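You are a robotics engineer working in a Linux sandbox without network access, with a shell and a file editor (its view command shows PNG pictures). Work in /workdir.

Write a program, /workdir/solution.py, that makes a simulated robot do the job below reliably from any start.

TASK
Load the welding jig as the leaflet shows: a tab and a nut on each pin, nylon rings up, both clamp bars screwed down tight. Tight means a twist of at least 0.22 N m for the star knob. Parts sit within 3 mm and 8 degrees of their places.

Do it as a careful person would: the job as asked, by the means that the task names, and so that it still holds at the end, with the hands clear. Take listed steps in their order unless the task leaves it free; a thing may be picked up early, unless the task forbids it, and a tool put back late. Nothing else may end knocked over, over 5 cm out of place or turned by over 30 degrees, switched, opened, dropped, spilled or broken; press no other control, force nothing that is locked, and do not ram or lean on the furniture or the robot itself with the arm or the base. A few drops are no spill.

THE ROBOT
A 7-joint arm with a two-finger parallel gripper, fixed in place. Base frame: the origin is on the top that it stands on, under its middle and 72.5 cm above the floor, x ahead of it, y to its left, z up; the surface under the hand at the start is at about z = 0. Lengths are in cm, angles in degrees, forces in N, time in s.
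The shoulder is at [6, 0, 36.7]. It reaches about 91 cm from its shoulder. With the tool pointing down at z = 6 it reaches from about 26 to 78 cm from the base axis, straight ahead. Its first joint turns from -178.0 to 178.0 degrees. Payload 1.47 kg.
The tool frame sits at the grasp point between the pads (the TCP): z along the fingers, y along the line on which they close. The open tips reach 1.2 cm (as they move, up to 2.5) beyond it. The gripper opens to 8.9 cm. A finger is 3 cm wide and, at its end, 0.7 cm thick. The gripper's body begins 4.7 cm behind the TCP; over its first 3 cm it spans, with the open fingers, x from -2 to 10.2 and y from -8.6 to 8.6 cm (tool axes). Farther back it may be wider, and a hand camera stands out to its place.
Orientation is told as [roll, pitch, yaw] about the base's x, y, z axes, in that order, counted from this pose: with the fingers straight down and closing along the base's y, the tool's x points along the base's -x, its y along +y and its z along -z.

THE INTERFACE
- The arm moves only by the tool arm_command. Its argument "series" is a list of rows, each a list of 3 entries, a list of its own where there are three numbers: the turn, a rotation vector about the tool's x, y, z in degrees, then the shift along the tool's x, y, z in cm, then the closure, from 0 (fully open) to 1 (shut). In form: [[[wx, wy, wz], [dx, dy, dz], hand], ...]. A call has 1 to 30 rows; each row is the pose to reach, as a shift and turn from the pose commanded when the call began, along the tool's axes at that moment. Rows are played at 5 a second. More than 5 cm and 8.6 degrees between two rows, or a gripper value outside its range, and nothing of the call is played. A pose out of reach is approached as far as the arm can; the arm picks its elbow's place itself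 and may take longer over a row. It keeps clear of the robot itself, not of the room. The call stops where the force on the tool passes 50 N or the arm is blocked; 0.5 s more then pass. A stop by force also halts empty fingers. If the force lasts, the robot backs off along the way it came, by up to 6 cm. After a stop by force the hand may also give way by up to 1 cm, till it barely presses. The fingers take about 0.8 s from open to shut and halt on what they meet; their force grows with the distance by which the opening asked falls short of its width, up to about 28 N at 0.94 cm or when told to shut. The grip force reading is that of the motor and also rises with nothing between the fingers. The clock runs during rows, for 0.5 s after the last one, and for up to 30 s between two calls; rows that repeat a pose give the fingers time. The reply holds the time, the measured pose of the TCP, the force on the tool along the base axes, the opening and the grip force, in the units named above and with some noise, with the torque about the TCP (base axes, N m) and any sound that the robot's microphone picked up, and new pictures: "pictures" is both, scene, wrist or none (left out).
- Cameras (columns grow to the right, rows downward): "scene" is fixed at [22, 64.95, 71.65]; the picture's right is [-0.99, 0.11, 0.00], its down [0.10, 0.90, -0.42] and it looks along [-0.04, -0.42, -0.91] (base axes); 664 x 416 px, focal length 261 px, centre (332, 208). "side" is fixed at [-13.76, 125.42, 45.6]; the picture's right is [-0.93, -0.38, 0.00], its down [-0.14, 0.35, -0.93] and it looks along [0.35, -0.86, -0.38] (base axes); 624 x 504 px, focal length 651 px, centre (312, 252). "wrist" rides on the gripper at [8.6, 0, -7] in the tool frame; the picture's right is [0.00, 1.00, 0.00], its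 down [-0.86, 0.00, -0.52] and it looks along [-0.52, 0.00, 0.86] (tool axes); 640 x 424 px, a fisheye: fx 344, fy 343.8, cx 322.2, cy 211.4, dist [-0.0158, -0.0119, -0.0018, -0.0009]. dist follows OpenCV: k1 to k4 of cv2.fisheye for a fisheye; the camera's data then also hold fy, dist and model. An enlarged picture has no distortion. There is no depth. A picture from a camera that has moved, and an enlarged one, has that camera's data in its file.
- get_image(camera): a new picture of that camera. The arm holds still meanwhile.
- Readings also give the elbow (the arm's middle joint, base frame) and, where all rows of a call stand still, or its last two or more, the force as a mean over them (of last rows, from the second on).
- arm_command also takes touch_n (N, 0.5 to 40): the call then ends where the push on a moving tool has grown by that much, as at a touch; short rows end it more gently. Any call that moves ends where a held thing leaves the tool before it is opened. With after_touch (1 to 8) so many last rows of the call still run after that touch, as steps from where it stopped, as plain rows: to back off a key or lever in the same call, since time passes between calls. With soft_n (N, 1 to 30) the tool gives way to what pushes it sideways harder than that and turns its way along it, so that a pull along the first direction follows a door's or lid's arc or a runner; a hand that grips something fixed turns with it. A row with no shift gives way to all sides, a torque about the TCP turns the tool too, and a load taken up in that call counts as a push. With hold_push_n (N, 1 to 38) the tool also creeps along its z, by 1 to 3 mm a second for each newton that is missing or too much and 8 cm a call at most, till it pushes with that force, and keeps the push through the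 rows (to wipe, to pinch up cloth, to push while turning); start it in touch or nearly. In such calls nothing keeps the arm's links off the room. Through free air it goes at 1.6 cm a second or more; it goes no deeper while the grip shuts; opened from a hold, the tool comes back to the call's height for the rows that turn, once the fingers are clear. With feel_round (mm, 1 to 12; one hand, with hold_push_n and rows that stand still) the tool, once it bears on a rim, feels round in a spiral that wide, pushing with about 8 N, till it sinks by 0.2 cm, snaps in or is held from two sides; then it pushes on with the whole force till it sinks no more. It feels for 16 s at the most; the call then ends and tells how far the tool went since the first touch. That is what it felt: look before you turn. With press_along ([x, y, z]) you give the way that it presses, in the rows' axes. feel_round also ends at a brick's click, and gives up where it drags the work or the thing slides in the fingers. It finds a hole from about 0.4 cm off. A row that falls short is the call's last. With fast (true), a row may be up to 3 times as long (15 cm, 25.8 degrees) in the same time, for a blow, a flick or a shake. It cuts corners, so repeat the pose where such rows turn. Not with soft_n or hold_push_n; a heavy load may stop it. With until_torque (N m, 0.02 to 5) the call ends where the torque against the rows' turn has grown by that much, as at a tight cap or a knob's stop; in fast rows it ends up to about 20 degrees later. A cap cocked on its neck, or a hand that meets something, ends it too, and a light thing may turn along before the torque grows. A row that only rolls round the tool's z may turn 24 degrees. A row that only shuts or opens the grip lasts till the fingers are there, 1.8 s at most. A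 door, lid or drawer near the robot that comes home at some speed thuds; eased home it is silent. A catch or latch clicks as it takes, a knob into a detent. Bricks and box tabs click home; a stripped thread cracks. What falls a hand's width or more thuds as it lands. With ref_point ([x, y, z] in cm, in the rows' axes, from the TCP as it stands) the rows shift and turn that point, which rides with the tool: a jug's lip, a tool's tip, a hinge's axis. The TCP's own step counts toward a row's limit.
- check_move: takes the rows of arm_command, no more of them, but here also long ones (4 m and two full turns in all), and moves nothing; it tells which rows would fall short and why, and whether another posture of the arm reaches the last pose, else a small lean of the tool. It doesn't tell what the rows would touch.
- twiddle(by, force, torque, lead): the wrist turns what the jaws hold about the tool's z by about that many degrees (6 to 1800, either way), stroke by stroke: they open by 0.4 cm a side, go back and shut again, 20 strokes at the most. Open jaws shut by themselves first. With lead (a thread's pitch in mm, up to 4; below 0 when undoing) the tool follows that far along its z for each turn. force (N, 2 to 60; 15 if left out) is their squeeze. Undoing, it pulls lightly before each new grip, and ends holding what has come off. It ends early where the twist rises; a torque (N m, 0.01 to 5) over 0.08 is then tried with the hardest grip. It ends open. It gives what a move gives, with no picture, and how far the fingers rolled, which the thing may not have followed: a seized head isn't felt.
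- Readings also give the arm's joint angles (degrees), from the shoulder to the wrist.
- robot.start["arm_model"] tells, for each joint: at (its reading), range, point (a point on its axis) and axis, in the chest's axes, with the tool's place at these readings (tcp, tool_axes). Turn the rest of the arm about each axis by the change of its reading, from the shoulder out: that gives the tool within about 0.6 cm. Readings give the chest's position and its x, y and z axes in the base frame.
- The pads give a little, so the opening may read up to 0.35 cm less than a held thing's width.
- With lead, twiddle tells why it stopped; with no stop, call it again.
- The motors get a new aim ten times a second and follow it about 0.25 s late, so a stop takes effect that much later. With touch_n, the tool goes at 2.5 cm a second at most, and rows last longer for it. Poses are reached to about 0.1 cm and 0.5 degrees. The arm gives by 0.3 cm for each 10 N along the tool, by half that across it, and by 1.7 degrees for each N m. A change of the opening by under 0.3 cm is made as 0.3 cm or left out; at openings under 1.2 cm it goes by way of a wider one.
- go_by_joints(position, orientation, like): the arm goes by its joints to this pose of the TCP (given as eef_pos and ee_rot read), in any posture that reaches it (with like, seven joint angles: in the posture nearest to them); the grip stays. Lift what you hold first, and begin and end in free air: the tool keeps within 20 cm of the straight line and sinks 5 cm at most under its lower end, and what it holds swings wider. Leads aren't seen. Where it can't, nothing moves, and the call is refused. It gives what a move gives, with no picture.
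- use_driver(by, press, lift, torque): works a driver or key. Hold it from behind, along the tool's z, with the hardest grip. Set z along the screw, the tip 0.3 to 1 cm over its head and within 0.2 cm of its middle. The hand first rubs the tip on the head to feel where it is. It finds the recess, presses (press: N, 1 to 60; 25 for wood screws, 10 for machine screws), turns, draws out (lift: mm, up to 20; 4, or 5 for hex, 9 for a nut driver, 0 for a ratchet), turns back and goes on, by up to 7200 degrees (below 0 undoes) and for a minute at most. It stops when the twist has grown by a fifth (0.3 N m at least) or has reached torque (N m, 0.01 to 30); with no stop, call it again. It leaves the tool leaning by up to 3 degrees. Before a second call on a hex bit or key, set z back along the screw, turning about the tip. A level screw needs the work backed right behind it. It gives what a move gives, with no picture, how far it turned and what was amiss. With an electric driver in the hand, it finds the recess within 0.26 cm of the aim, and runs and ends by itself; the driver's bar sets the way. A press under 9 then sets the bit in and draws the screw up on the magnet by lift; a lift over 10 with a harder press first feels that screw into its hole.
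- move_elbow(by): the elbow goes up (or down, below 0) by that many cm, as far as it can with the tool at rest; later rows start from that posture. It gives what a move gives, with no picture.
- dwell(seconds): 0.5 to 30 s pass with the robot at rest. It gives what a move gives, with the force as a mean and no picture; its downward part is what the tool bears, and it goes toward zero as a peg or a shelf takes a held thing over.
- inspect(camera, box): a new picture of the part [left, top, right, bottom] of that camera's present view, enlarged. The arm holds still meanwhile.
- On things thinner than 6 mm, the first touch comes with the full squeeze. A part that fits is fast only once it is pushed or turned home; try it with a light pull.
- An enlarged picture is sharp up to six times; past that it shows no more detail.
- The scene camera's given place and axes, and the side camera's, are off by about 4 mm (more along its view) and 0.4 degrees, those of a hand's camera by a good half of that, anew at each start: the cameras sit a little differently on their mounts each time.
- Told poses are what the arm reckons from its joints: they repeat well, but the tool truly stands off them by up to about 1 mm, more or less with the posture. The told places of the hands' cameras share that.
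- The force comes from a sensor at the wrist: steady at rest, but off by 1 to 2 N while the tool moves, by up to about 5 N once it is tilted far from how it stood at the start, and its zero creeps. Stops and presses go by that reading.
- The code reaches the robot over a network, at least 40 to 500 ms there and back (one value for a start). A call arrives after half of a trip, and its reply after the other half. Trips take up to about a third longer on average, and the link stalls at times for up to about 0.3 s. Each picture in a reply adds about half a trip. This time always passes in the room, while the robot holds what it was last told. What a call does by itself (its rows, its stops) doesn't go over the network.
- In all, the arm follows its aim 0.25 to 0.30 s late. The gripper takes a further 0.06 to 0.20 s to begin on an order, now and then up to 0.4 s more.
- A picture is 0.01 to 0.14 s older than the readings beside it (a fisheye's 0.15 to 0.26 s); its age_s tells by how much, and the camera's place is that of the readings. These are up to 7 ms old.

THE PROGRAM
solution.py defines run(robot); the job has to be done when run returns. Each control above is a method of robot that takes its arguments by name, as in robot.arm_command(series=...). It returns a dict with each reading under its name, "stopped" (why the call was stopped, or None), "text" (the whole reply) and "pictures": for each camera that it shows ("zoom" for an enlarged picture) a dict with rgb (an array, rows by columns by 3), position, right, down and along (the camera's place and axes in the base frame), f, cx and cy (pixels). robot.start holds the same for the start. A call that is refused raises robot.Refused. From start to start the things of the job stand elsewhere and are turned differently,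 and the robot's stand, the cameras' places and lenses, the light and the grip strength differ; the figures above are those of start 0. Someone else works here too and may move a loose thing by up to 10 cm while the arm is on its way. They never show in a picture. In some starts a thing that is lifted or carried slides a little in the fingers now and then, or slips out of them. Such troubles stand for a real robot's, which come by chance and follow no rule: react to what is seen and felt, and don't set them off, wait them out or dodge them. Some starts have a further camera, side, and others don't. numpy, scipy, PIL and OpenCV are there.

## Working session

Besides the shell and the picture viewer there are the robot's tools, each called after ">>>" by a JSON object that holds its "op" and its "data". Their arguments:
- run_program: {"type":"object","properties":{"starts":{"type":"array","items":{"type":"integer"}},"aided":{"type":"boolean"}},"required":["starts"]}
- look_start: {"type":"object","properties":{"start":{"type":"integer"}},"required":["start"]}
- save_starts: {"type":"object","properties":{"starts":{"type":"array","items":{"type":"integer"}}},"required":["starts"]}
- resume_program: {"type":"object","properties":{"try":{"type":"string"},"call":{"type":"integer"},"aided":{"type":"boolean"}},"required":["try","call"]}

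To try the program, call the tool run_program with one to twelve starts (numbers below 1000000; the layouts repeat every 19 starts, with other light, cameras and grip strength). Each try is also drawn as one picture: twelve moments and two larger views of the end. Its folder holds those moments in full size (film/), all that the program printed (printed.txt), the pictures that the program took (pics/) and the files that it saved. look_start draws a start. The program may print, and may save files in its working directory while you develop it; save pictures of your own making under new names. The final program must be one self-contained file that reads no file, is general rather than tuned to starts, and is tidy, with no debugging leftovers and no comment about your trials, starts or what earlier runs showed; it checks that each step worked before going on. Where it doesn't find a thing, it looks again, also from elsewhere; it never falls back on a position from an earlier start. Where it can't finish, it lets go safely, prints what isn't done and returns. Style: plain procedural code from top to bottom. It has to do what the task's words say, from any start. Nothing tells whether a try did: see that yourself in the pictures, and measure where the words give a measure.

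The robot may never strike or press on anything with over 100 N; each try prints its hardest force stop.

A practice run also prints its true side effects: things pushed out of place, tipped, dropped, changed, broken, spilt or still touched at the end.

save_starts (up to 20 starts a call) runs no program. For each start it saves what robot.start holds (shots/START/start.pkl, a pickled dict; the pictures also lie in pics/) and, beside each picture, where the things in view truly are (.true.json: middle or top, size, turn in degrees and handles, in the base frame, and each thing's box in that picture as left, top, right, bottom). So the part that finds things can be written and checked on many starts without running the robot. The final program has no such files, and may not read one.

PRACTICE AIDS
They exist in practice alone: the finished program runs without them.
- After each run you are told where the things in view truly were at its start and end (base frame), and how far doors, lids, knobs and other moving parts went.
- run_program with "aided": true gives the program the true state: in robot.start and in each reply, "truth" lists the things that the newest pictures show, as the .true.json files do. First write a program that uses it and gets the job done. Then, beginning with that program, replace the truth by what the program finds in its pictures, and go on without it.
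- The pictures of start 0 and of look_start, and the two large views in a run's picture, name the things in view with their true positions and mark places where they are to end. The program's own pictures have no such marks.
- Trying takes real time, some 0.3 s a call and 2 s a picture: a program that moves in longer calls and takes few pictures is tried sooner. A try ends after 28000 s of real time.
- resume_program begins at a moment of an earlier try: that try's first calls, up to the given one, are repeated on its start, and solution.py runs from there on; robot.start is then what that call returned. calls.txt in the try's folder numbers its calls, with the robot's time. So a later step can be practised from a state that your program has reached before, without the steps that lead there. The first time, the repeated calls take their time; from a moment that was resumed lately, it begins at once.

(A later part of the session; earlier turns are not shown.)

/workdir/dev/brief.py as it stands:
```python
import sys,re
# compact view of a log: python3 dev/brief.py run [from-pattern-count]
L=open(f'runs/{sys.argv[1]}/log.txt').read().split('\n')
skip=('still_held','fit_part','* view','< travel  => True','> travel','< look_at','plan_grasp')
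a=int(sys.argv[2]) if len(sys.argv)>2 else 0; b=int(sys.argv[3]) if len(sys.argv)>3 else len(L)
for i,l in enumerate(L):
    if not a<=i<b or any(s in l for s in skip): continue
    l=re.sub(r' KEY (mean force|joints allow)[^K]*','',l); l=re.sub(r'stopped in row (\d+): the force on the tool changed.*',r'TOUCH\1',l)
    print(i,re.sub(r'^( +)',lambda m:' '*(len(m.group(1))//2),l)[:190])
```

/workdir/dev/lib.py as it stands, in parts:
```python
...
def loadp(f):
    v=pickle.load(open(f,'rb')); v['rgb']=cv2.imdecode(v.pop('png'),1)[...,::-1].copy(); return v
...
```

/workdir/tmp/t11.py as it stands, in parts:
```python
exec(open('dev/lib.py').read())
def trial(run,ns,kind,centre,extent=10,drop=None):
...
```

>>> {"op": "run_program", "data": {"starts": [1,3,4,5,7,8,10,11], "aided": true}}

```text
start 1: the program ran to its end; ended at 841 s after 332 calls; force stops 0; side effects: none; picture: runs/014_start1/film.png
truly, at the start (base frame, cm): strap tab middle [71.5, 41.2, 2.3], turned -63.0 degrees; nylon insert nut middle [52.9, 5.2, 0.6], turned -45.0 degrees; strap tab middle [75.4, 32.9, 2.3], turned -68.0 degrees; nylon insert nut middle [47.9, -4.4, 0.6], turned 10.0 degrees; strap tab middle [64.3, 37.7, 2.3], turned -66.0 degrees; nylon insert nut middle [50.7, 29.3, 0.6], turned 46.0 degrees; strap tab middle [68.2, 29.4, 2.3], turned -62.0 degrees; nylon insert nut middle [21.0, -24.0, 0.6], turned 40.0 degrees; clamp bar middle [60.9, 5.0, 0.7], turned -116.0 degrees; clamp bar middle [31.5, -4.8, 0.7], turned 16.0 degrees; star knob middle [19.8, -13.0, 1.4], turned 29.0 degrees; star knob middle [38.5, -19.5, 1.4], turned 173.0 degrees
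truly, at the end (base frame, cm): strap tab middle [39.6, 4.9, 3.1], turned -45.0 degrees; nylon insert nut middle [51.7, 17.0, 4.0], turned -15.0 degrees; strap tab middle [45.2, 10.6, 3.1], turned -45.0 degrees; nylon insert nut middle [45.2, 10.6, 4.0], turned 45.0 degrees; strap tab middle [51.6, 17.0, 3.1], turned -45.0 degrees; nylon insert nut middle [57.3, 22.6, 4.0], turned 45.0 degrees; strap tab middle [57.3, 22.7, 3.1], turned -45.0 degrees; nylon insert nut middle [39.6, 5.0, 4.0], turned 105.0 degrees; clamp bar middle [55.9, 18.4, 4.1], turned -135.0 degrees; clamp bar middle [43.9, 6.4, 4.1], turned 45.0 degrees; star knob middle [43.9, 6.3, 6.1], turned 15.0 degrees; star knob middle [55.9, 18.4, 6.1], turned 180.0 degrees; leaflet middle [69.4, -9.1, 13.3], turned -136.0 degrees; parts board middle [69.8, 35.3, 1.0], turned -155.0 degrees
The jig is loaded and both knobs are tight.
clock 841.1 views 72

start 3: the program ran to its end; ended at 922 s after 413 calls; force stops 0; side effects: none; picture: runs/014_start3/film.png
truly, at the start (base frame, cm): strap tab middle [65.7, 43.7, 2.3], turned -75.0 degrees; nylon insert nut middle [49.3, 10.5, 0.6], turned 47.0 degrees; strap tab middle [67.8, 34.7, 2.3], turned -80.0 degrees; nylon insert nut middle [39.2, 24.7, 0.6], turned 1.0 degrees; strap tab middle [57.9, 41.8, 2.3], turned -78.0 degrees; nylon insert nut middle [22.4, 4.5, 0.6], turned -21.0 degrees; strap tab middle [60.0, 32.9, 2.3], turned -74.0 degrees; nylon insert nut middle [37.8, -10.2, 0.6], turned -134.0 degrees; clamp bar middle [17.6, -5.4, 0.7], turned -107.0 degrees; clamp bar middle [28.5, -8.7, 0.7], turned -132.0 degrees; star knob middle [24.5, -24.3, 1.4], turned 111.0 degrees; star knob middle [31.6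, -15.0, 1.4], turned 75.0 degrees; parts board middle [62.8, 38.3, 1.0], turned -167.0 degrees
truly, at the end (base frame, cm): strap tab middle [32.6, 5.0, 3.1], turned 135.0 degrees; nylon insert nut middle [44.5, 17.0, 4.0], turned 44.0 degrees; strap tab middle [38.2, 10.7, 3.1], turned -45.0 degrees; nylon insert nut middle [50.2, 22.6, 4.0], turned -15.0 degrees; strap tab middle [44.5, 17.0, 3.1], turned -46.0 degrees; nylon insert nut middle [32.6, 4.9, 4.0], turned -75.0 degrees; strap tab middle [50.1, 22.6, 3.1], turned -45.0 degrees; nylon insert nut middle [38.2, 10.6, 4.0], turned -75.0 degrees; clamp bar middle [36.8, 6.4, 4.1], turned -135.0 degrees; clamp bar middle [48.8, 18.4, 4.1], turned -135.0 degrees; star knob middle [36.8, 6.3, 6.1], turned 154.0 degrees; star knob middle [48.8, 18.4, 6.1], turned 95.0 degrees; leaflet middle [63.7, -4.9, 13.3], turned -135.0 degrees
The jig is loaded and both knobs are tight.
clock 922.0 views 81

start 4: the program ran to its end; ended at 837 s after 330 calls; force stops 0; side effects: none; picture: runs/014_start4/film.png
truly, at the start (base frame, cm): strap tab middle [71.5, -24.8, 2.3], turned -102.0 degrees; nylon insert nut middle [14.4, -36.4, 0.6], turned 51.0 degrees; strap tab middle [69.4, -33.8, 2.3], turned -107.0 degrees; nylon insert nut middle [3.4, -15.6, 0.6], turned 129.0 degrees; strap tab middle [63.7, -22.9, 2.3], turned -105.0 degrees; nylon insert nut middle [22.5, -16.9, 0.6], turned -117.0 degrees; strap tab middle [61.6, -31.9, 2.3], turned -101.0 degrees; nylon insert nut middle [27.7, -14.0, 0.6], turned 45.0 degrees; clamp bar middle [7.1, -31.4, 0.7], turned -11.0 degrees; clamp bar middle [0.8, -38.2, 0.7], turned -17.0 degrees; star knob middle [-1.9, -23.3, 1.4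], turned -164.0 degrees; star knob middle [-13.4, -33.1, 1.4], turned -112.0 degrees; parts board middle [66.6, -28.3, 1.0], turned 166.0 degrees; leaflet middle [31.9, -52.4, 13.3], turned -171.0 degrees
truly, at the end (base frame, cm): strap tab middle [21.5, -24.5, 3.1], turned 90.0 degrees; nylon insert nut middle [29.5, -24.5, 4.0], turned 59.0 degrees; strap tab middle [29.5, -24.5, 3.1], turned -90.0 degrees; nylon insert nut middle [21.5, -24.5, 4.0], turned -180.0 degrees; strap tab middle [38.5, -24.5, 3.1], turned -90.0 degrees; nylon insert nut middle [38.5, -24.5, 4.0], turned -119.0 degrees; strap tab middle [46.5, -24.5, 3.1], turned -90.0 degrees; nylon insert nut middle [46.5, -24.5, 4.0], turned 60.0 degrees; clamp bar middle [42.4, -26.6, 4.1], turned 0.0 degrees; clamp bar middle [25.4, -26.5, 4.1], turned 0.0 degrees; star knob middle [42.5, -26.6, 6.1], turned -132.0 degrees; star knob middle [25.5, -26.6, 6.1], turned -67.0 degrees; leaflet middle [31.9, -52.4, 13.3], turned -171.0 degrees
The jig is loaded and both knobs are tight.
clock 836.8 views 73

start 5: the program ran to its end; ended at 928 s after 391 calls; force stops 0; side effects: none; picture: runs/014_start5/film.png
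truly, at the start (base frame, cm): strap tab middle [20.5, -4.8, 2.3], turned 24.0 degrees; nylon insert nut middle [13.0, -25.8, 0.6], turned -93.0 degrees; strap tab middle [29.0, -1.3, 2.3], turned 19.0 degrees; nylon insert nut middle [14.0, -68.0, 0.6], turned 144.0 degrees; strap tab middle [23.5, -12.2, 2.3], turned 21.0 degrees; nylon insert nut middle [36.0, -40.0, 0.6], turned 0.0 degrees; strap tab middle [32.0, -8.7, 2.3], turned 25.0 degrees; nylon insert nut middle [32.7, -59.1, 0.6], turned 48.0 degrees; clamp bar middle [9.8, -40.5, 0.7], turned 14.0 degrees; clamp bar middle [35.5, -74.2, 0.7], turned 0.0 degrees; star knob middle [33.1, -52.8, 1.4], turned 18.0 degrees; star knob middle [27.1, -63.6, 1.4], turned -15.0 degrees; leaflet middle [53.3, -33.3, 13.3], turned -77.0 degrees
truly, at the end (base frame, cm): strap tab middle [24.6, -31.5, 3.1], turned 0.0 degrees; nylon insert nut middle [24.5, -23.5, 4.0], turned -91.0 degrees; strap tab middle [24.5, -40.5, 3.1], turned 0.0 degrees; nylon insert nut middle [24.5, -48.6, 4.0], turned 151.0 degrees; strap tab middle [24.5, -48.5, 3.1], turned 0.0 degrees; nylon insert nut middle [24.5, -31.5, 4.0], turned -29.0 degrees; strap tab middle [24.5, -23.5, 3.1], turned 0.0 degrees; nylon insert nut middle [24.5, -40.5, 4.0], turned 31.0 degrees; clamp bar middle [26.6, -27.5, 4.1], turned 90.0 degrees; clamp bar middle [26.6, -44.6, 4.1], turned 90.0 degrees; star knob middle [26.6, -27.5, 6.1], turned -16.0 degrees; star knob middle [26.6, -44.5, 6.1], turned -60.0 degrees; leaflet middle [53.3, -33.3, 13.3], turned -77.0 degrees; parts board middle [26.3, -6.8, 1.0], turned -68.0 degrees
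The jig is loaded and both knobs are tight.
clock 927.7 views 76

start 7: the program ran to its end; ended at 891 s after 391 calls; force stops 0; side effects: none; picture: runs/014_start7/film.png
truly, at the start (base frame, cm): strap tab middle [54.8, 24.0, 2.3], turned -47.0 degrees; nylon insert nut middle [21.0, -26.5, 0.6], turned -84.0 degrees; strap tab middle [60.8, 17.1, 2.3], turned -52.0 degrees; nylon insert nut middle [30.9, -33.1, 0.6], turned 178.0 degrees; strap tab middle [48.7, 18.8, 2.3], turned -50.0 degrees; nylon insert nut middle [27.7, 5.4, 0.6], turned 121.0 degrees; strap tab middle [54.7, 11.9, 2.3], turned -46.0 degrees; nylon insert nut middle [20.0, -16.2, 0.6], turned 34.0 degrees; clamp bar middle [45.0, -11.0, 0.7], turned -126.0 degrees; clamp bar middle [13.4, -26.7, 0.7], turned 141.0 degrees; star knob middle [8.3, -39.0, 1.4], turned -115.0 degrees; star knob middle [31.2, -18.7, 1.4], turned 157.0 degrees; leaflet middle [57.9, -18.8, 13.3], turned -140.0 degrees; carton of torch cups middle [28.6, -54.1, 4.5], turned -139.0 degrees
truly, at the end (base frame, cm): strap tab middle [25.4, -9.2, 3.1], turned -45.0 degrees; nylon insert nut middle [31.1, -3.5, 4.0], turned -74.0 degrees; strap tab middle [31.1, -3.6, 3.1], turned -45.0 degrees; nylon insert nut middle [25.5, -9.2, 4.0], turned -136.0 degrees; strap tab middle [43.1, 8.4, 3.1], turned -45.0 degrees; nylon insert nut middle [43.2, 8.5, 4.0], turned 105.0 degrees; strap tab middle [37.5, 2.8, 3.1], turned -45.0 degrees; nylon insert nut middle [37.4, 2.8, 4.0], turned 106.0 degrees; clamp bar middle [41.7, 4.2, 4.1], turned -135.0 degrees; clamp bar middle [29.7, -7.8, 4.1], turned -135.0 degrees; star knob middle [29.7, -7.8, 6.1], turned -73.0 degrees;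 star knob middle [41.8, 4.2, 6.1], turned 169.0 degrees; leaflet middle [57.9, -18.8, 13.3], turned -140.0 degrees; parts board middle [54.7, 17.9, 1.0], turned -139.0 degrees
The jig is loaded and both knobs are tight.
clock 890.5 views 73

start 8: the program ran to its end; ended at 919 s after 397 calls; force stops 0; side effects: none; picture: runs/014_start8/film.png
truly, at the start (base frame, cm): strap tab middle [18.8, 17.8, 2.3], turned 33.0 degrees; nylon insert nut middle [41.5, -21.4, 0.6], turned -166.0 degrees; strap tab middle [26.7, 22.4, 2.3], turned 28.0 degrees; nylon insert nut middle [13.9, -59.0, 0.6], turned -98.0 degrees; strap tab middle [22.9, 10.9, 2.3], turned 30.0 degrees; nylon insert nut middle [13.7, -23.7, 0.6], turned -106.0 degrees; strap tab middle [30.8, 15.5, 2.3], turned 34.0 degrees; nylon insert nut middle [16.8, -18.8, 0.6], turned 48.0 degrees; clamp bar middle [28.0, -49.6, 0.7], turned -173.0 degrees; clamp bar middle [31.3, -42.6, 0.7], turned 3.0 degrees; star knob middle [15.3, -53.7, 1.4], turned -113.0 degrees; star knob middle [10.3, -37.2, 1.4], turned -146.0 degrees; leaflet middle [55.9, -16.4, 13.3], turned -87.0 degrees
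truly, at the end (base frame, cm): strap tab middle [24.5, -20.5, 3.1], turned 0.0 degrees; nylon insert nut middle [24.5, -20.6, 4.0], turned -150.0 degrees; strap tab middle [24.5, -28.5, 3.1], turned 0.0 degrees; nylon insert nut middle [24.5, -28.5, 4.0], turned -89.0 degrees; strap tab middle [24.5, -3.5, 3.1], turned 0.0 degrees; nylon insert nut middle [24.5, -11.6, 4.0], turned -30.0 degrees; strap tab middle [24.5, -11.5, 3.1], turned 0.0 degrees; nylon insert nut middle [24.5, -3.5, 4.0], turned 30.0 degrees; clamp bar middle [26.5, -24.5, 4.1], turned 90.0 degrees; clamp bar middle [26.6, -7.4, 4.1], turned 90.0 degrees; star knob middle [26.5, -24.5, 6.1], turned -123.0 degrees; star knob middle [26.5, -7.5, 6.1], turned 143.0 degrees; leaflet middle [55.9, -16.4, 13.3], turned -87.0 degrees
The jig is loaded and both knobs are tight.
clock 918.6 views 81

start 10: the program ran to its end; ended at 1134 s after 518 calls; force stops 0; side effects: none; picture: runs/014_start10/film.png
truly, at the start (base frame, cm): strap tab middle [21.9, 54.2, 2.3], turned -26.0 degrees; nylon insert nut middle [35.4, 11.0, 0.6], turned 120.0 degrees; strap tab middle [30.0, 49.8, 2.3], turned -31.0 degrees; nylon insert nut middle [15.4, -19.0, 0.6], turned 137.0 degrees; strap tab middle [18.1, 47.1, 2.3], turned -29.0 degrees; nylon insert nut middle [39.3, 10.3, 0.6], turned 178.0 degrees; strap tab middle [26.2, 42.8, 2.3], turned -25.0 degrees; nylon insert nut middle [33.8, 17.2, 0.6], turned -163.0 degrees; clamp bar middle [28.2, -32.5, 0.7], turned 82.0 degrees; clamp bar middle [38.5, -3.0, 0.7], turned -91.0 degrees; star knob middle [32.2, -17.2, 1.4], turned 178.0 degrees; star knob middle [40.9, -14.5, 1.4], turned -148.0 degrees; leaflet middle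 [55.0, 15.2, 13.3], turned -83.0 degrees
truly, at the end (base frame, cm): strap tab middle [24.5, 1.5, 3.1], turned 180.0 degrees; nylon insert nut middle [24.5, 18.4, 4.0], turned 152.0 degrees; strap tab middle [24.5, 9.5, 3.1], turned 1.0 degrees; strap tab middle [24.5, 18.5, 3.1], turned -180.0 degrees; nylon insert nut middle [24.5, 9.5, 4.0], turned -89.0 degrees; strap tab middle [24.5, 26.4, 3.1], turned 0.0 degrees; nylon insert nut middle [24.5, 26.5, 4.0], turned -150.0 degrees; clamp bar middle [28.2, -32.5, 0.7], turned 82.0 degrees; clamp bar middle [38.5, -3.0, 0.7], turned -91.0 degrees; star knob middle [32.2, -17.2, 1.4], turned 178.0 degrees; star knob middle [40.9, -14.5, 1.4], turned -148.0 degrees; carton of torch cups middle [58.5, -28.0, 4.5], turned -94.0 degrees
Not done: the nut at 12.5 cm along the jig isn't in place.
clock 1134.0 views 130

start 11: the program ran to its end; ended at 867 s after 342 calls; force stops 0; side effects: none; picture: runs/014_start11/film.png
truly, at the start (base frame, cm): strap tab middle [74.9, -29.2, 2.3], turned -90.0 degrees; nylon insert nut middle [1.1, -26.4, 0.6], turned 94.0 degrees; strap tab middle [74.5, -38.3, 2.3], turned -95.0 degrees; nylon insert nut middle [17.2, -17.0, 0.6], turned -99.0 degrees; strap tab middle [66.9, -28.9, 2.3], turned -93.0 degrees; nylon insert nut middle [37.7, -5.0, 0.6], turned 152.0 degrees; strap tab middle [66.5, -38.1, 2.3], turned -89.0 degrees; nylon insert nut middle [4.6, -24.0, 0.6], turned 179.0 degrees; clamp bar middle [27.7, -28.2, 0.7], turned -12.0 degrees; clamp bar middle [6.4, -34.6, 0.7], turned 105.0 degrees; star knob middle [-9.1, -14.8, 1.4], turned -180.0 degrees; star knob middle [11.6, -17.4, 1.4], turned 49.0 degrees; leaflet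 middle [38.8, -46.4, 13.3], turned 172.0 degrees
truly, at the end (base frame, cm): strap tab middle [34.4, -19.5, 3.1], turned -90.0 degrees; nylon insert nut middle [26.5, -19.6, 4.0], turned 120.0 degrees; strap tab middle [26.5, -19.5, 3.1], turned -90.0 degrees; nylon insert nut middle [43.5, -19.5, 4.0], turned -60.0 degrees; strap tab middle [51.5, -19.5, 3.1], turned -90.0 degrees; nylon insert nut middle [51.5, -19.6, 4.0], turned 120.0 degrees; strap tab middle [43.5, -19.5, 3.1], turned -90.0 degrees; nylon insert nut middle [34.5, -19.6, 4.0], turned -120.0 degrees; clamp bar middle [47.6, -21.5, 4.1], turned 0.0 degrees; clamp bar middle [30.5, -21.6, 4.1], turned -180.0 degrees; star knob middle [30.5, -21.6, 6.1], turned -150.0 degrees; star knob middle [47.5, -21.6, 6.1], turned 55.0 degrees; leaflet middle [38.8, -46.4, 13.3], turned 172.0 degrees
The jig is loaded and both knobs are tight.
clock 866.5 views 73
```

```bash
cd /workdir && grep -n "lose\|left the tool\|seek_part\|search_spot\|locate\|> fill\|< fill" runs/014_start10/log.txt | cut -c1-220
```

```text
97:> fill tab [24.51 26.44 3.10 | az 0.1 lean 0.0]
137:< fill  => <tab [24.51 26.39 3.10 | az 0.3 lean 1.1]> (1.2s)
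138:> fill tab [24.52 18.44 3.10 | az 0.1 lean 0.0]
187:< fill  => <tab [24.54 18.40 3.08 | az 0.1 lean 0.8]> (1.6s)
188:> fill tab [24.54 9.44 3.10 | az 0.1 lean 0.0]
228:< fill  => <tab [24.58 9.47 3.08 | az 0.5 lean 0.7]> (2.8s)
229:> fill tab [24.55 1.44 3.10 | az 0.1 lean 0.0]
270:< fill  => <tab [24.61 1.41 3.11 | az -0.2 lean 0.3]> (3.8s)
271:> fill nut [24.51 26.44 4.00 | az -89.9 lean 0.0]
312:< fill  => <nut [24.52 26.40 3.85 | az -31.4 lean 2.2]> (1.4s)
313:> fill nut [24.52 18.44 4.00 | az -89.9 lean 0.0]
354:< fill  => <nut [24.48 18.37 3.84 | az -29.5 lean 1.9]> (1.5s)
355:> fill nut [24.54 9.44 4.00 | az -89.9 lean 0.0]
400:< fill  => <nut [24.53 9.38 3.86 | az -87.6 lean 1.4]> (5.5s)
401:> fill nut [24.55 1.44 4.00 | az -89.9 lean 0.0]
423:      . t387 [22.37 -11.60 7.93 | az -13.0 lean 20.2] w0.00 F [0.3, 0.5, 0.6] M [-0.08, -0.01, 0.03] J [64, -18, -105, 163, -43, 40, 15] stopped in row 8: the held thing left the tool; the commanded pose is now the m
426:    > lose <nut [15.54 -19.02 0.60 | az 16.8 lean 0.0]> [ 22.41 -11.63   5.5 ]
428:      > seek_part nut [ 22.41 -11.63   0.  ]
429:        > search_spot nut [ 22.41 -11.63   0.  ] 11
449:          - locate nut (view51, view52, view53) [ 22.41 -11.63   2.  ] 11 => ([26.03 -0.79 3.29 | az 178.9 lean 58.2], 0.34) (10.9s)
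450:        < search_spot  => False (11.4s)
457:        > search_spot nut [20.09 -3.07  0.82] 3
472:        < search_spot  => False 
473:        > search_spot nut [29.7  -3.09  0.82] 3
493:          - locate nut (view56, view57, view58) [29.7  -3.09  2.  ] 3 => ([26.42 -1.90 4.95 | az -167.9 lean 68.7], 0.20) (4.2s)
494:        < search_spot  => False (4.8s)
501:        > search_spot nut [ 29.11 -26.82   0.82] 3
521:          - locate nut (view60, view61, view62) [ 29.11 -26.82   2.  ] 3 => ([30.43 -28.70 0.61 | az -92.8 lean 84.1], 0.20) (4.6s)
522:        < search_spot  => False (5.0s)
535:        > search_spot nut [38.48 -8.56  0.82] 3
555:          - locate nut (view65, view66, view67) [38.48 -8.56  2.  ] 3 => ([40.13 -7.46 0.57 | az 81.0 lean 103.2], 0.19) (3.8s)
556:        < search_spot  => False (4.1s)
564:        > search_spot nut [37.09  1.7   0.82] 3
585:          - locate nut (view69, view70, view71) [37.09  1.7   2.  ] 3 => ([39.67 -0.40 2.98 | az -97.3 lean 103.1], 0.32) (4.1s)
586:        < search_spot  => False (4.6s)
587:        > search_spot nut [13.28 44.86  0.82] 3
633:          - locate nut (view72, view73, view74) [13.28 44.86  2.  ] 3 => ([13.55 47.16 3.05 | az -124.9 lean 96.3], 0.24) (4.3s)
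634:        < search_spot  => False (5.2s)
642:        > search_spot nut [ 39.42 -16.55   0.82] 3
662:          - locate nut (view76, view77, view78) [ 39.42 -16.55   2.  ] 3 => ([42.27 -14.47 1.04 | az 117.3 lean 88.9], 0.28) (4.5s)
663:        < search_spot  => False (4.9s)
664:        > search_spot nut [-21.96 -60.41   0.82] 3
684:          - locate nut (view79, view80, view81) [-21.96 -60.41   2.  ] 3 => (None, 0.00) (4.5s)
685:        < search_spot  => False (4.9s)
699:        > search_spot nut [ 51.91 -34.34   0.82] 3
714:          - locate nut (view84, view85) [ 51.91 -34.34   2.  ] 3 => ([52.76 -31.32 1.39 | az 83.6 lean 93.8], 0.18) (2.7s)
715:        < search_spot  => False (3.0s)
716:        > search_spot nut [ 33.61 -18.7    0.82] 3
736:          - locate nut (view86, view87, view88) [ 33.61 -18.7    2.  ] 3 => ([33.12 -17.82 1.20 | az 57.2 lean 83.1], 0.35) (4.3s)
737:        < search_spot  => False (4.7s)
745:        > search_spot nut [45.41 35.55  0.82] 3
766:          - locate nut (view90, view91, view92) [45.41 35.55  2.  ] 3 => ([45.23 32.57 6.21 | az -128.1 lean 52.8], 0.31) (4.4s)
767:        < search_spot  => False (5.3s)
774:        > search_spot nut [31.01 29.68  0.82] 3
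794:          - locate nut (view94, view95, view96) [31.01 29.68  2.  ] 3 => ([29.73 30.04 1.90 | az -0.1 lean 4.0], 0.15) (3.9s)
795:        < search_spot  => False (4.4s)
802:        > search_spot nut [43.05 33.02  0.82] 3
821:          - locate nut (view98, view99, view100) [43.05 33.02  2.  ] 3 => ([45.56 30.66 6.90 | az -91.2 lean 85.7], 0.37) (4.7s)
822:        < search_spot  => False (5.1s)
829:        > search_spot nut [20.56 31.07  2.6 ] 3
849:          - locate nut (view102, view103, view104) [20.56 31.07  2.  ] 3 => ([23.84 28.47 2.43 | az 178.9 lean 98.0], 0.28) (4.3s)
850:        < search_spot  => False (4.7s)
851:        > search_spot nut [31.35 76.45  0.82] 3
879:          - locate nut (view105, view106, view107) [31.35 76.45  2.  ] 3 => ([31.22 78.89 1.61 | az 179.7 lean 74.3], 0.33) (4.4s)
880:        < search_spot  => False (5.1s)
881:        > search_spot nut [24.51 25.94  0.  ] 7
901:          - locate nut (view108, view109, view110) [24.51 25.94  2.  ] 7 => ([27.26 24.57 5.49 | az 89.9 lean 93.3], 0.34) (5.5s)
902:        < search_spot  => False (6.0s)
903:        > search_spot nut [24.53 13.94  0.  ] 7
923:          - locate nut (view111, view112, view113) [24.53 13.94  2.  ] 7 => ([24.58 17.22 3.85 | az 3.2 lean 84.6], 0.32) (6.3s)
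924:        < search_spot  => False (6.9s)
925:        > search_spot nut [24.55  1.94  0.  ] 7
945:          - locate nut (view114, view115, view116) [24.55  1.94  2.  ] 7 => ([27.11 6.00 4.22 | az 87.4 lean 82.3], 0.28) (7.0s)
946:        < search_spot  => False (7.6s)
947:      < seek_part  => False (107.2s)
948:    < lose  => None (107.2s)
951:  > seek_part nut [24.55  1.44  4.  ]
952:    > search_spot nut [24.55  1.44  4.  ] 11
972:      - locate nut (view117, view118, view119) [24.55  1.44  2.  ] 11 => ([13.97 8.00 5.84 | az 78.2 lean 96.4], 0.18) (10.4s)
973:    < search_spot  => False (10.9s)
984:    > search_spot nut [19.58 -3.13  0.82] 3
999:    < search_spot  => False 
1000:    > search_spot nut [29.   -3.17  0.82] 3
1020:      - locate nut (view122, view123, view124) [29.   -3.17  2.  ] 3 => ([26.37 -0.63 2.17 | az 4.3 lean 70.1], 0.31) (4.1s)
1021:    < search_spot  => False (4.6s)
1028:    > search_spot nut [ 29.09 -26.75   0.82] 3
1048:      - locate nut (view126, view127, view128) [ 29.09 -26.75   2.  ] 3 => ([31.03 -29.25 1.42 | az 95.8 lean 95.0], 0.20) (4.6s)
1049:    < search_spot  => False (5.0s)
1050:    > search_spot nut [ 51.18 -34.65   0.82] 3
1065:      - locate nut (view129, view130) [ 51.18 -34.65   2.  ] 3 => ([53.17 -31.70 1.77 | az 85.5 lean 69.0], 0.60) 
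1066:    < search_spot  => True (1.1s)
1067:  < seek_part  => True (23.7s)
1110:< fill  => None (267.3s)
```

View /workdir/runs/014_start10/film.png

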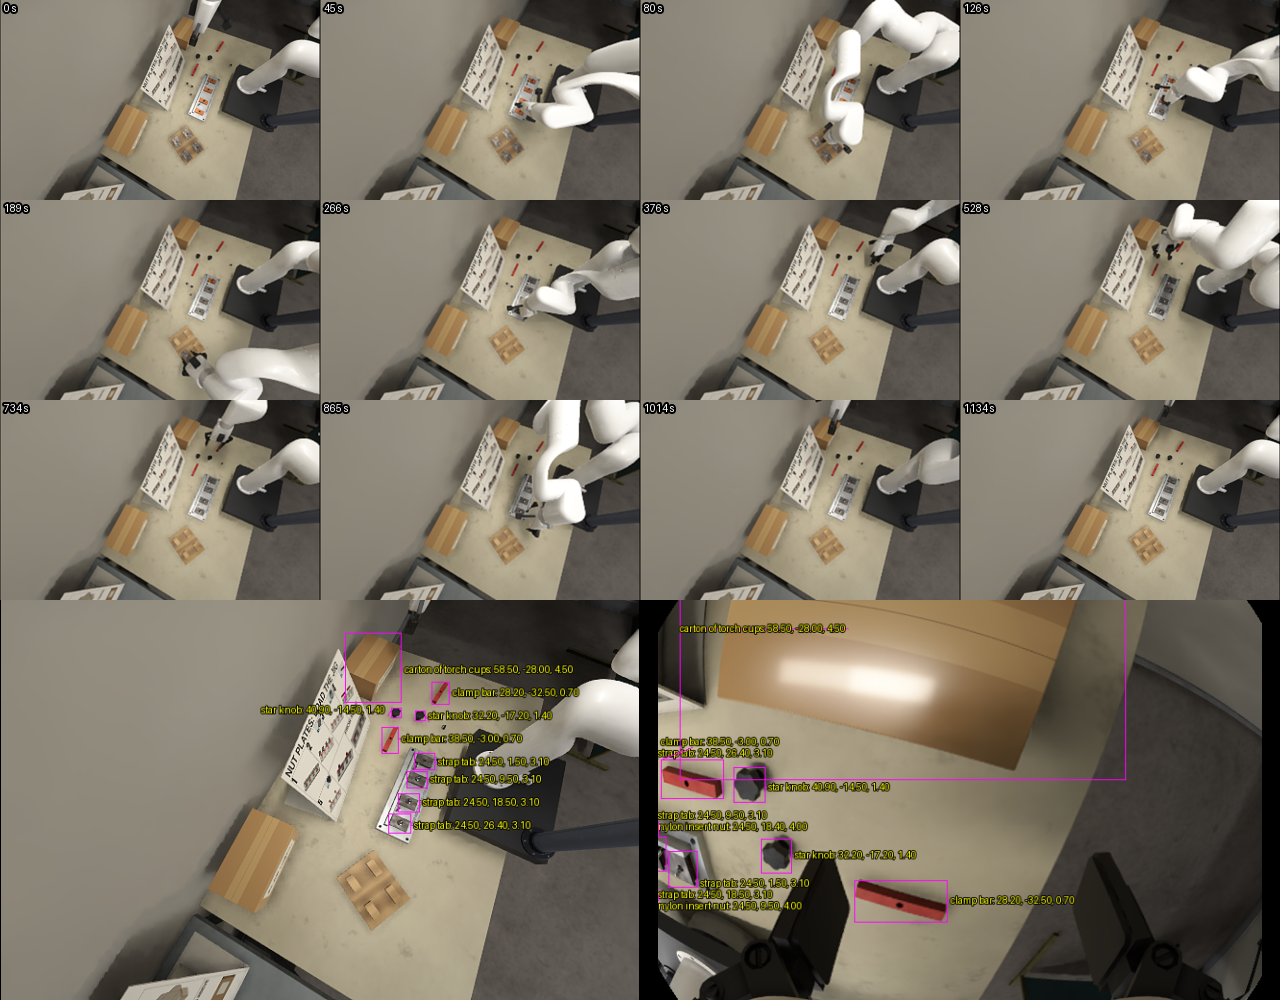

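```bash
cd /workdir && python3 dev/brief.py 014_start10 401 452 && cat dev/mont.py && cat > tmp/v.py <<'E'
exec(open('dev/lib.py').read())
run=sys.argv[1]
ims=[]
for i in sys.argv[2:]:
    v=loadp(f'runs/{run}/v{int(i):03d}.pkl'); im=(255*(v['rgb'][...,::-1]/255.)**0.7).astype(np.uint8).copy()
    h,w=im.shape[:2]; k=640/max(h,w); im=cv2.resize(im,None,fx=k,fy=k,interpolation=cv2.INTER_AREA); o=np.zeros((640,640,3),np.uint8); o[:im.shape[0],:im.shape[1]]=im[:640,:640]
    cv2.putText(o,i,(5,25),0,0.8,(0,255,255),2); ims.append(o)
while len(ims)%3: ims.append(np.zeros((640,640,3),np.uint8))
cv2.imwrite('tmp/a.png',np.vstack([np.hstack(ims[i:i+3]) for i in range(0,len(ims),3)]))
E
timeout 100 python3 tmp/v.py 014_start10 51 52 53 54 55 59
```

```text
401  > pick <nut [15.37 -18.87 0.60 | az 15.6 lean 0.0]> [24.55 1.44 4.00 | az -89.9 lean 0.0]
402   ! check 1 would fall short: row 1 (row 1: joint 4 at its end (1 is at the shoulder); short by 26.1 cm and 113.0 degrees; another posture of the arm reaches the last pose)
403   ! check 1 would fall short: row 1 (row 1: joint 4 at its end (1 is at the shoulder); short by 26.6 cm and 118.0 degrees; another posture of the arm reaches the last pose)
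404   ! check 1 would fall short: row 1 (row 1: joint 4 at its end (1 is at the shoulder); short by 24.9 cm and 110.0 degrees; another posture of the arm reaches the last pose)
407    . t371 [15.40 -18.88 7.10 | az -44.6 lean 19.9] w3.19 F [0.5, -0.1, 0.4] M [0.0, 0.04, 0.01] J [49, -17, -117, 161, -40, 37, 15]  g0
411   - look_again <nut [15.37 -18.87 0.60 | az 15.6 lean 0.0]> => True 
413   . t376 [15.59 -19.02 7.10 | az -43.0 lean 19.9] w3.19 F [0.0, 0.2, 0.2] M [-0.04, -0.02, 0.0] J [50, -17, -117, 161, -41, 37, 15]  g0
414   . t378 [15.59 -19.00 5.05 | az -43.0 lean 19.9] w3.19 F [0.1, 0.2, 0.3] M [-0.04, 0.0, 0.01] J [57, -23, -128, 159, -50, 36, 22]  g0
415   . t380 [15.48 -19.00 3.01 | az -43.3 lean 20.3] w3.19 F [0.2, 0.1, 0.2] M [-0.02, 0.0, 0.01] J [62, -29, -135, 156, -57, 36, 27]  g0
416   . t382 [15.51 -18.99 3.02 | az -43.3 lean 20.2] w1.64 F [0.1, 0.1, 0.2] M [-0.02, -0.01, 0.0] J [62, -29, -135, 156, -57, 36, 27]  g24
417   . t385 [15.49 -19.01 6.96 | az -43.2 lean 20.1] w1.64 F [-0.1, 0.1, 0.1] M [-0.02, -0.03, 0.0] J [50, -17, -119, 160, -41, 37, 14]  g24
419  < pick  => True (3.0s)
420  > put_on_seat [24.55 1.44 4.00 | az -89.9 lean 0.0]
422    . t387 [22.37 -11.60 7.93 | az -13.0 lean 20.2] w0.00 F [0.3, 0.5, 0.6] M [-0.08, -0.01, 0.03] J [64, -18, -105, 163, -43, 40, 15] stopped in row 8: the held thing left the tool; the comm
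423   < travel  => False 
424   . t389 [22.37 -11.60 7.92 | az -13.0 lean 20.1] w0.00 F [0.1, 0.1, 0.6] M [-0.03, -0.03, 0.0] J [65, -18, -105, 163, -43, 40, 15]  g19
425   > lose <nut [15.54 -19.02 0.60 | az 16.8 lean 0.0]> [ 22.41 -11.63   5.5 ]
426    . t391 [22.39 -11.60 10.97 | az -13.0 lean 20.1] w0.80 F [0.0, 0.4, 0.3] M [-0.06, -0.03, 0.01] J [41, -22, -80, 164, -40, 48, 13]  g0
427    > seek_part nut [ 22.41 -11.63   0.  ]
428     > search_spot nut [ 22.41 -11.63   0.  ] 11
429      > look_at [ 22.41 -11.63   2.  ] 27 12 (0, 20, -20) slanted=True
431        . t396 [23.04 -12.24 19.92 | az -35.5 lean 3.2] w8.88 F [0.1, 0.0, 0.6] M [-0.01, 0.01, -0.01] J [-1, -63, -45, 176, -46, 63, 32]  g0
435      > look_at [ 22.41 -11.63   2.  ] 27 12 (110, 80, 50, 30) slanted=True
437        . t402 [22.75 -10.77 19.99 | az 74.5 lean 3.3] w8.88 F [0.2, 0.1, 0.5] M [-0.03, 0.02, -0.01] J [15, -80, -60, 172, -56, 82, -66]  g0
441      > look_at [ 22.41 -11.63   2.  ] 27 12 (-110, -80, -50, -30) slanted=True
443        . t408 [22.00 -11.71 19.94 | az -79.6 lean 3.0] w8.88 F [0.1, 0.5, 0.7] M [-0.07, 0.0, 0.0] J [-9, -60, -33, 178, -36, 61, 70]  g0
444        . t412 [21.61 -12.06 19.95 | az -145.4 lean 3.1] w8.88 F [-0.1, 0.3, 0.8] M [-0.04, -0.03, -0.01] J [-20, -52, -19, 177, -21, 56, 125]  g0
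448      - locate nut (view51, view52, view53) [ 22.41 -11.63   2.  ] 11 => ([26.03 -0.79 3.29 | az 178.9 lean 58.2], 0.34) (10.9s)
449     < search_spot  => False (11.4s)
450     > look_at [10.56 -6.08  0.  ] 32 12
import sys,cv2,numpy as np
def mont(ims,out,cols=3,size=640):
    L=[]
    for im in ims:
        name=''
        if isinstance(im,str): name=im.split('/')[-1]; im=cv2.imread(im)
        k=size/max(im.shape[:2]); im=cv2.resize(im,None,fx=k,fy=k,interpolation=cv2.INTER_AREA if k<1 else cv2.INTER_CUBIC)
        cv2.putText(im,name,(5,15),0,.5,(0,255,255),1); L.append(im)
    h=max(i.shape[0] for i in L)
    L=[np.pad(i,((0,h-i.shape[0]),(0,size-i.shape[1]),(0,0))) for i in L]
    while len(L)%cols: L.append(L[0]*0)
    cv2.imwrite(out,np.vstack([np.hstack(L[i:i+cols]) for i in range(0,len(L),cols)]))
if __name__=='__main__':
    mont(sys.argv[4:],sys.argv[1],int(sys.argv[2]),int(sys.argv[3]))
```

View /workdir/tmp/a.png

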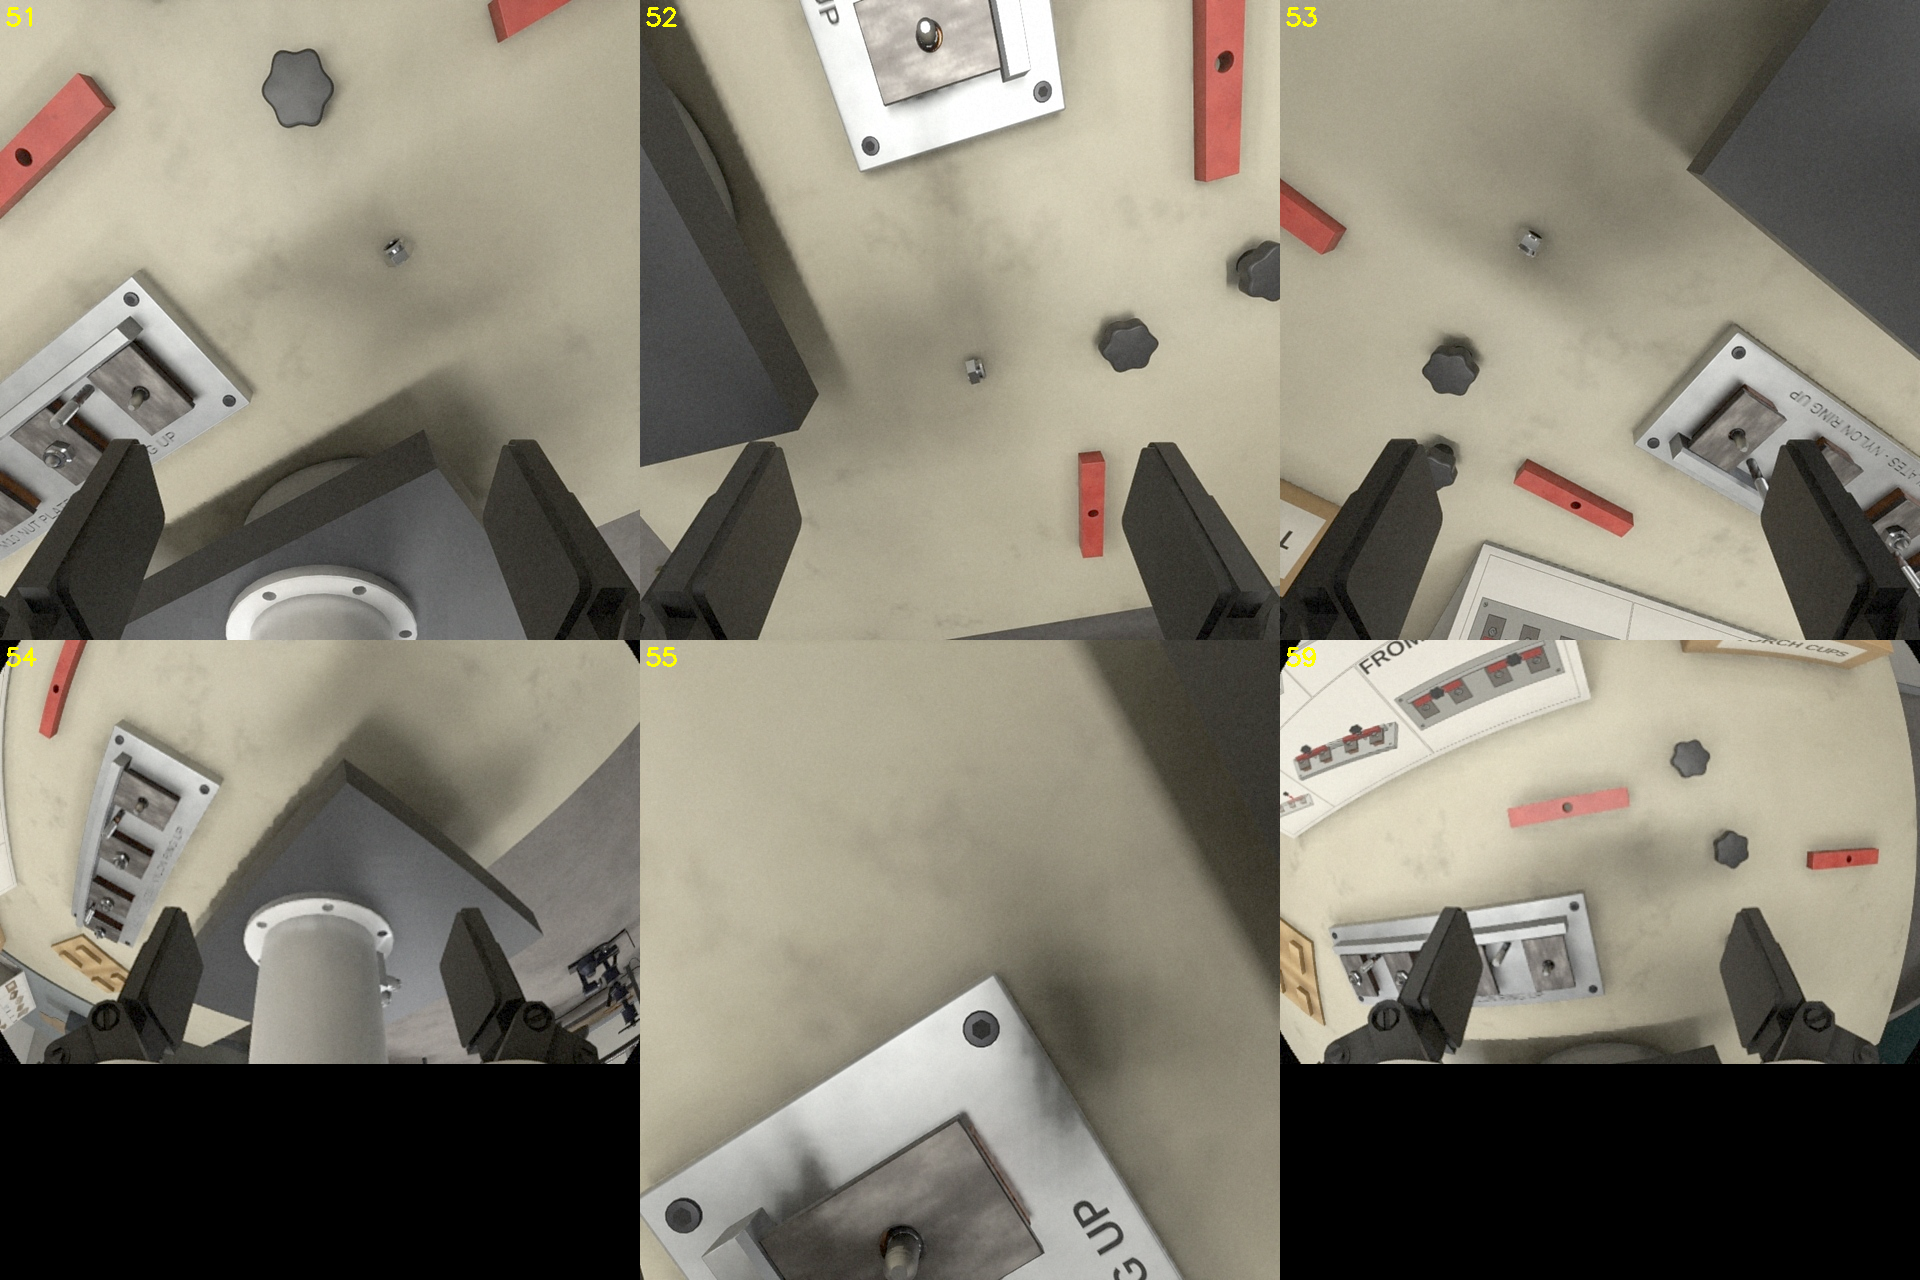

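```bash
cd /workdir && cat tmp/t11.py; for s in 7 8 10 3 5 1 4 11; do echo == $s; grep -n "> lose\|left the tool\|locate\|> set_down" runs/014_start$s/log.txt | cut -c1-200 | sed 's/F \[.*J \[[^]]*\]//' | head -12; done
```

```text
exec(open('dev/lib.py').read())
def trial(run,ns,kind,centre,extent=10,drop=None):
    job=pickle.load(open(f'runs/{run}/job.pkl','rb')); job['held']=None
    job['parts']=[p for p in job['parts'] if p['seated'] or p['kind']!=kind]
    V=[fade_known(job,loadp(f'runs/{run}/v{n:03d}.pkl')) for n in ns]
    t=time.time(); T,q=locate(job,kind,V,np.array([*centre,0.]),extent)
    print(run,kind,None if T is None else (T[:3,3],round(bearing(T[:3,0])),round(lean_of(T))),'%.2f %.0fs'%(q,time.time()-t),flush=True)
    return V,T
def fish(run,a,b):
    return [n for n in range(a,b) if os.path.exists(f'runs/{run}/v{n:03d}.pkl') and loadp(f'runs/{run}/v{n:03d}.pkl')['dist'] is not None][:3]
if __name__=='__main__':
    print(fish('013_start8',62,75))
    trial('013_start8',fish('013_start8',62,75),'knob',(10.1,-37))
    import re
    L=open('runs/013_start10/log.txt').read().split('\n')
    n=int(re.search(r'view(\d+)',[l for l in L[266:] if '* view' in l][0]).group(1)); print(fish('013_start10',n,n+15))
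    trial('013_start10',fish('013_start10',n,n+15),'tab',(24.5,18.4))
    trial('013_start10',fish('013_start10',n,n+15),'nut',(24.5,18.4))
    trial('013_start10',fish('013_start10',n,n+15),'tab',(24.5,5))
== 7
185:    . t76 [48.74 18.76 8.13 | az -50.3 lean 0.0] w1.97  stopped in row 9: the held thing left the tool; the commanded pose is no
187:    > lose <tab [48.76 18.81 2.30 | az 129.8 lean 0.0]> [48.75 18.77  6.32]
210:          - locate tab (view21, view22, view23) [48.75 18.77  2.  ] 11 => ([48.70 18.80 2.18 | az 131.0 lean 2.5], 0.63) (1.6s)
== 8
270:  > set_down [24.41 -20.52 3.10 | az -0.0 lean 0.0]
== 10
423:      . t387 [22.37 -11.60 7.93 | az -13.0 lean 20.2] w0.00  stopped in row 8: the held thing left the tool; the command
426:    > lose <nut [15.54 -19.02 0.60 | az 16.8 lean 0.0]> [ 22.41 -11.63   5.5 ]
449:          - locate nut (view51, view52, view53) [ 22.41 -11.63   2.  ] 11 => ([26.03 -0.79 3.29 | az 178.9 lean 58.2], 0.34) (10.9s)
493:          - locate nut (view56, view57, view58) [29.7  -3.09  2.  ] 3 => ([26.42 -1.90 4.95 | az -167.9 lean 68.7], 0.20) (4.2s)
521:          - locate nut (view60, view61, view62) [ 29.11 -26.82   2.  ] 3 => ([30.43 -28.70 0.61 | az -92.8 lean 84.1], 0.20) (4.6s)
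555:          - locate nut (view65, view66, view67) [38.48 -8.56  2.  ] 3 => ([40.13 -7.46 0.57 | az 81.0 lean 103.2], 0.19) (3.8s)
585:          - locate nut (view69, view70, view71) [37.09  1.7   2.  ] 3 => ([39.67 -0.40 2.98 | az -97.3 lean 103.1], 0.32) (4.1s)
633:          - locate nut (view72, view73, view74) [13.28 44.86  2.  ] 3 => ([13.55 47.16 3.05 | az -124.9 lean 96.3], 0.24) (4.3s)
662:          - locate nut (view76, view77, view78) [ 39.42 -16.55   2.  ] 3 => ([42.27 -14.47 1.04 | az 117.3 lean 88.9], 0.28) (4.5s)
684:          - locate nut (view79, view80, view81) [-21.96 -60.41   2.  ] 3 => (None, 0.00) (4.5s)
714:          - locate nut (view84, view85) [ 51.91 -34.34   2.  ] 3 => ([52.76 -31.32 1.39 | az 83.6 lean 93.8], 0.18) (2.7s)
736:          - locate nut (view86, view87, view88) [ 33.61 -18.7    2.  ] 3 => ([33.12 -17.82 1.20 | az 57.2 lean 83.1], 0.35) (4.3s)
== 3
450:    > lose <nut [22.30 4.51 0.60 | az -20.8 lean 0.0]> [22.3   4.51  0.6 ]
472:          - locate nut (view53, view54, view55) [22.3   4.51  2.  ] 11 => ([20.26 11.82 0.42 | az 38.5 lean 7.9], 0.41) (9.8s)
604:  > set_down [36.71 6.36 4.10 | az -135.0 lean 0.0]
== 5
== 1
194:  > set_down [45.24 10.74 3.10 | az -45.0 lean 0.0]
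264:  > set_down [39.59 5.08 3.10 | az -45.0 lean 0.0]
== 4
== 11
250:  > set_down [26.36 -19.49 3.10 | az -90.0 lean 0.0]
```

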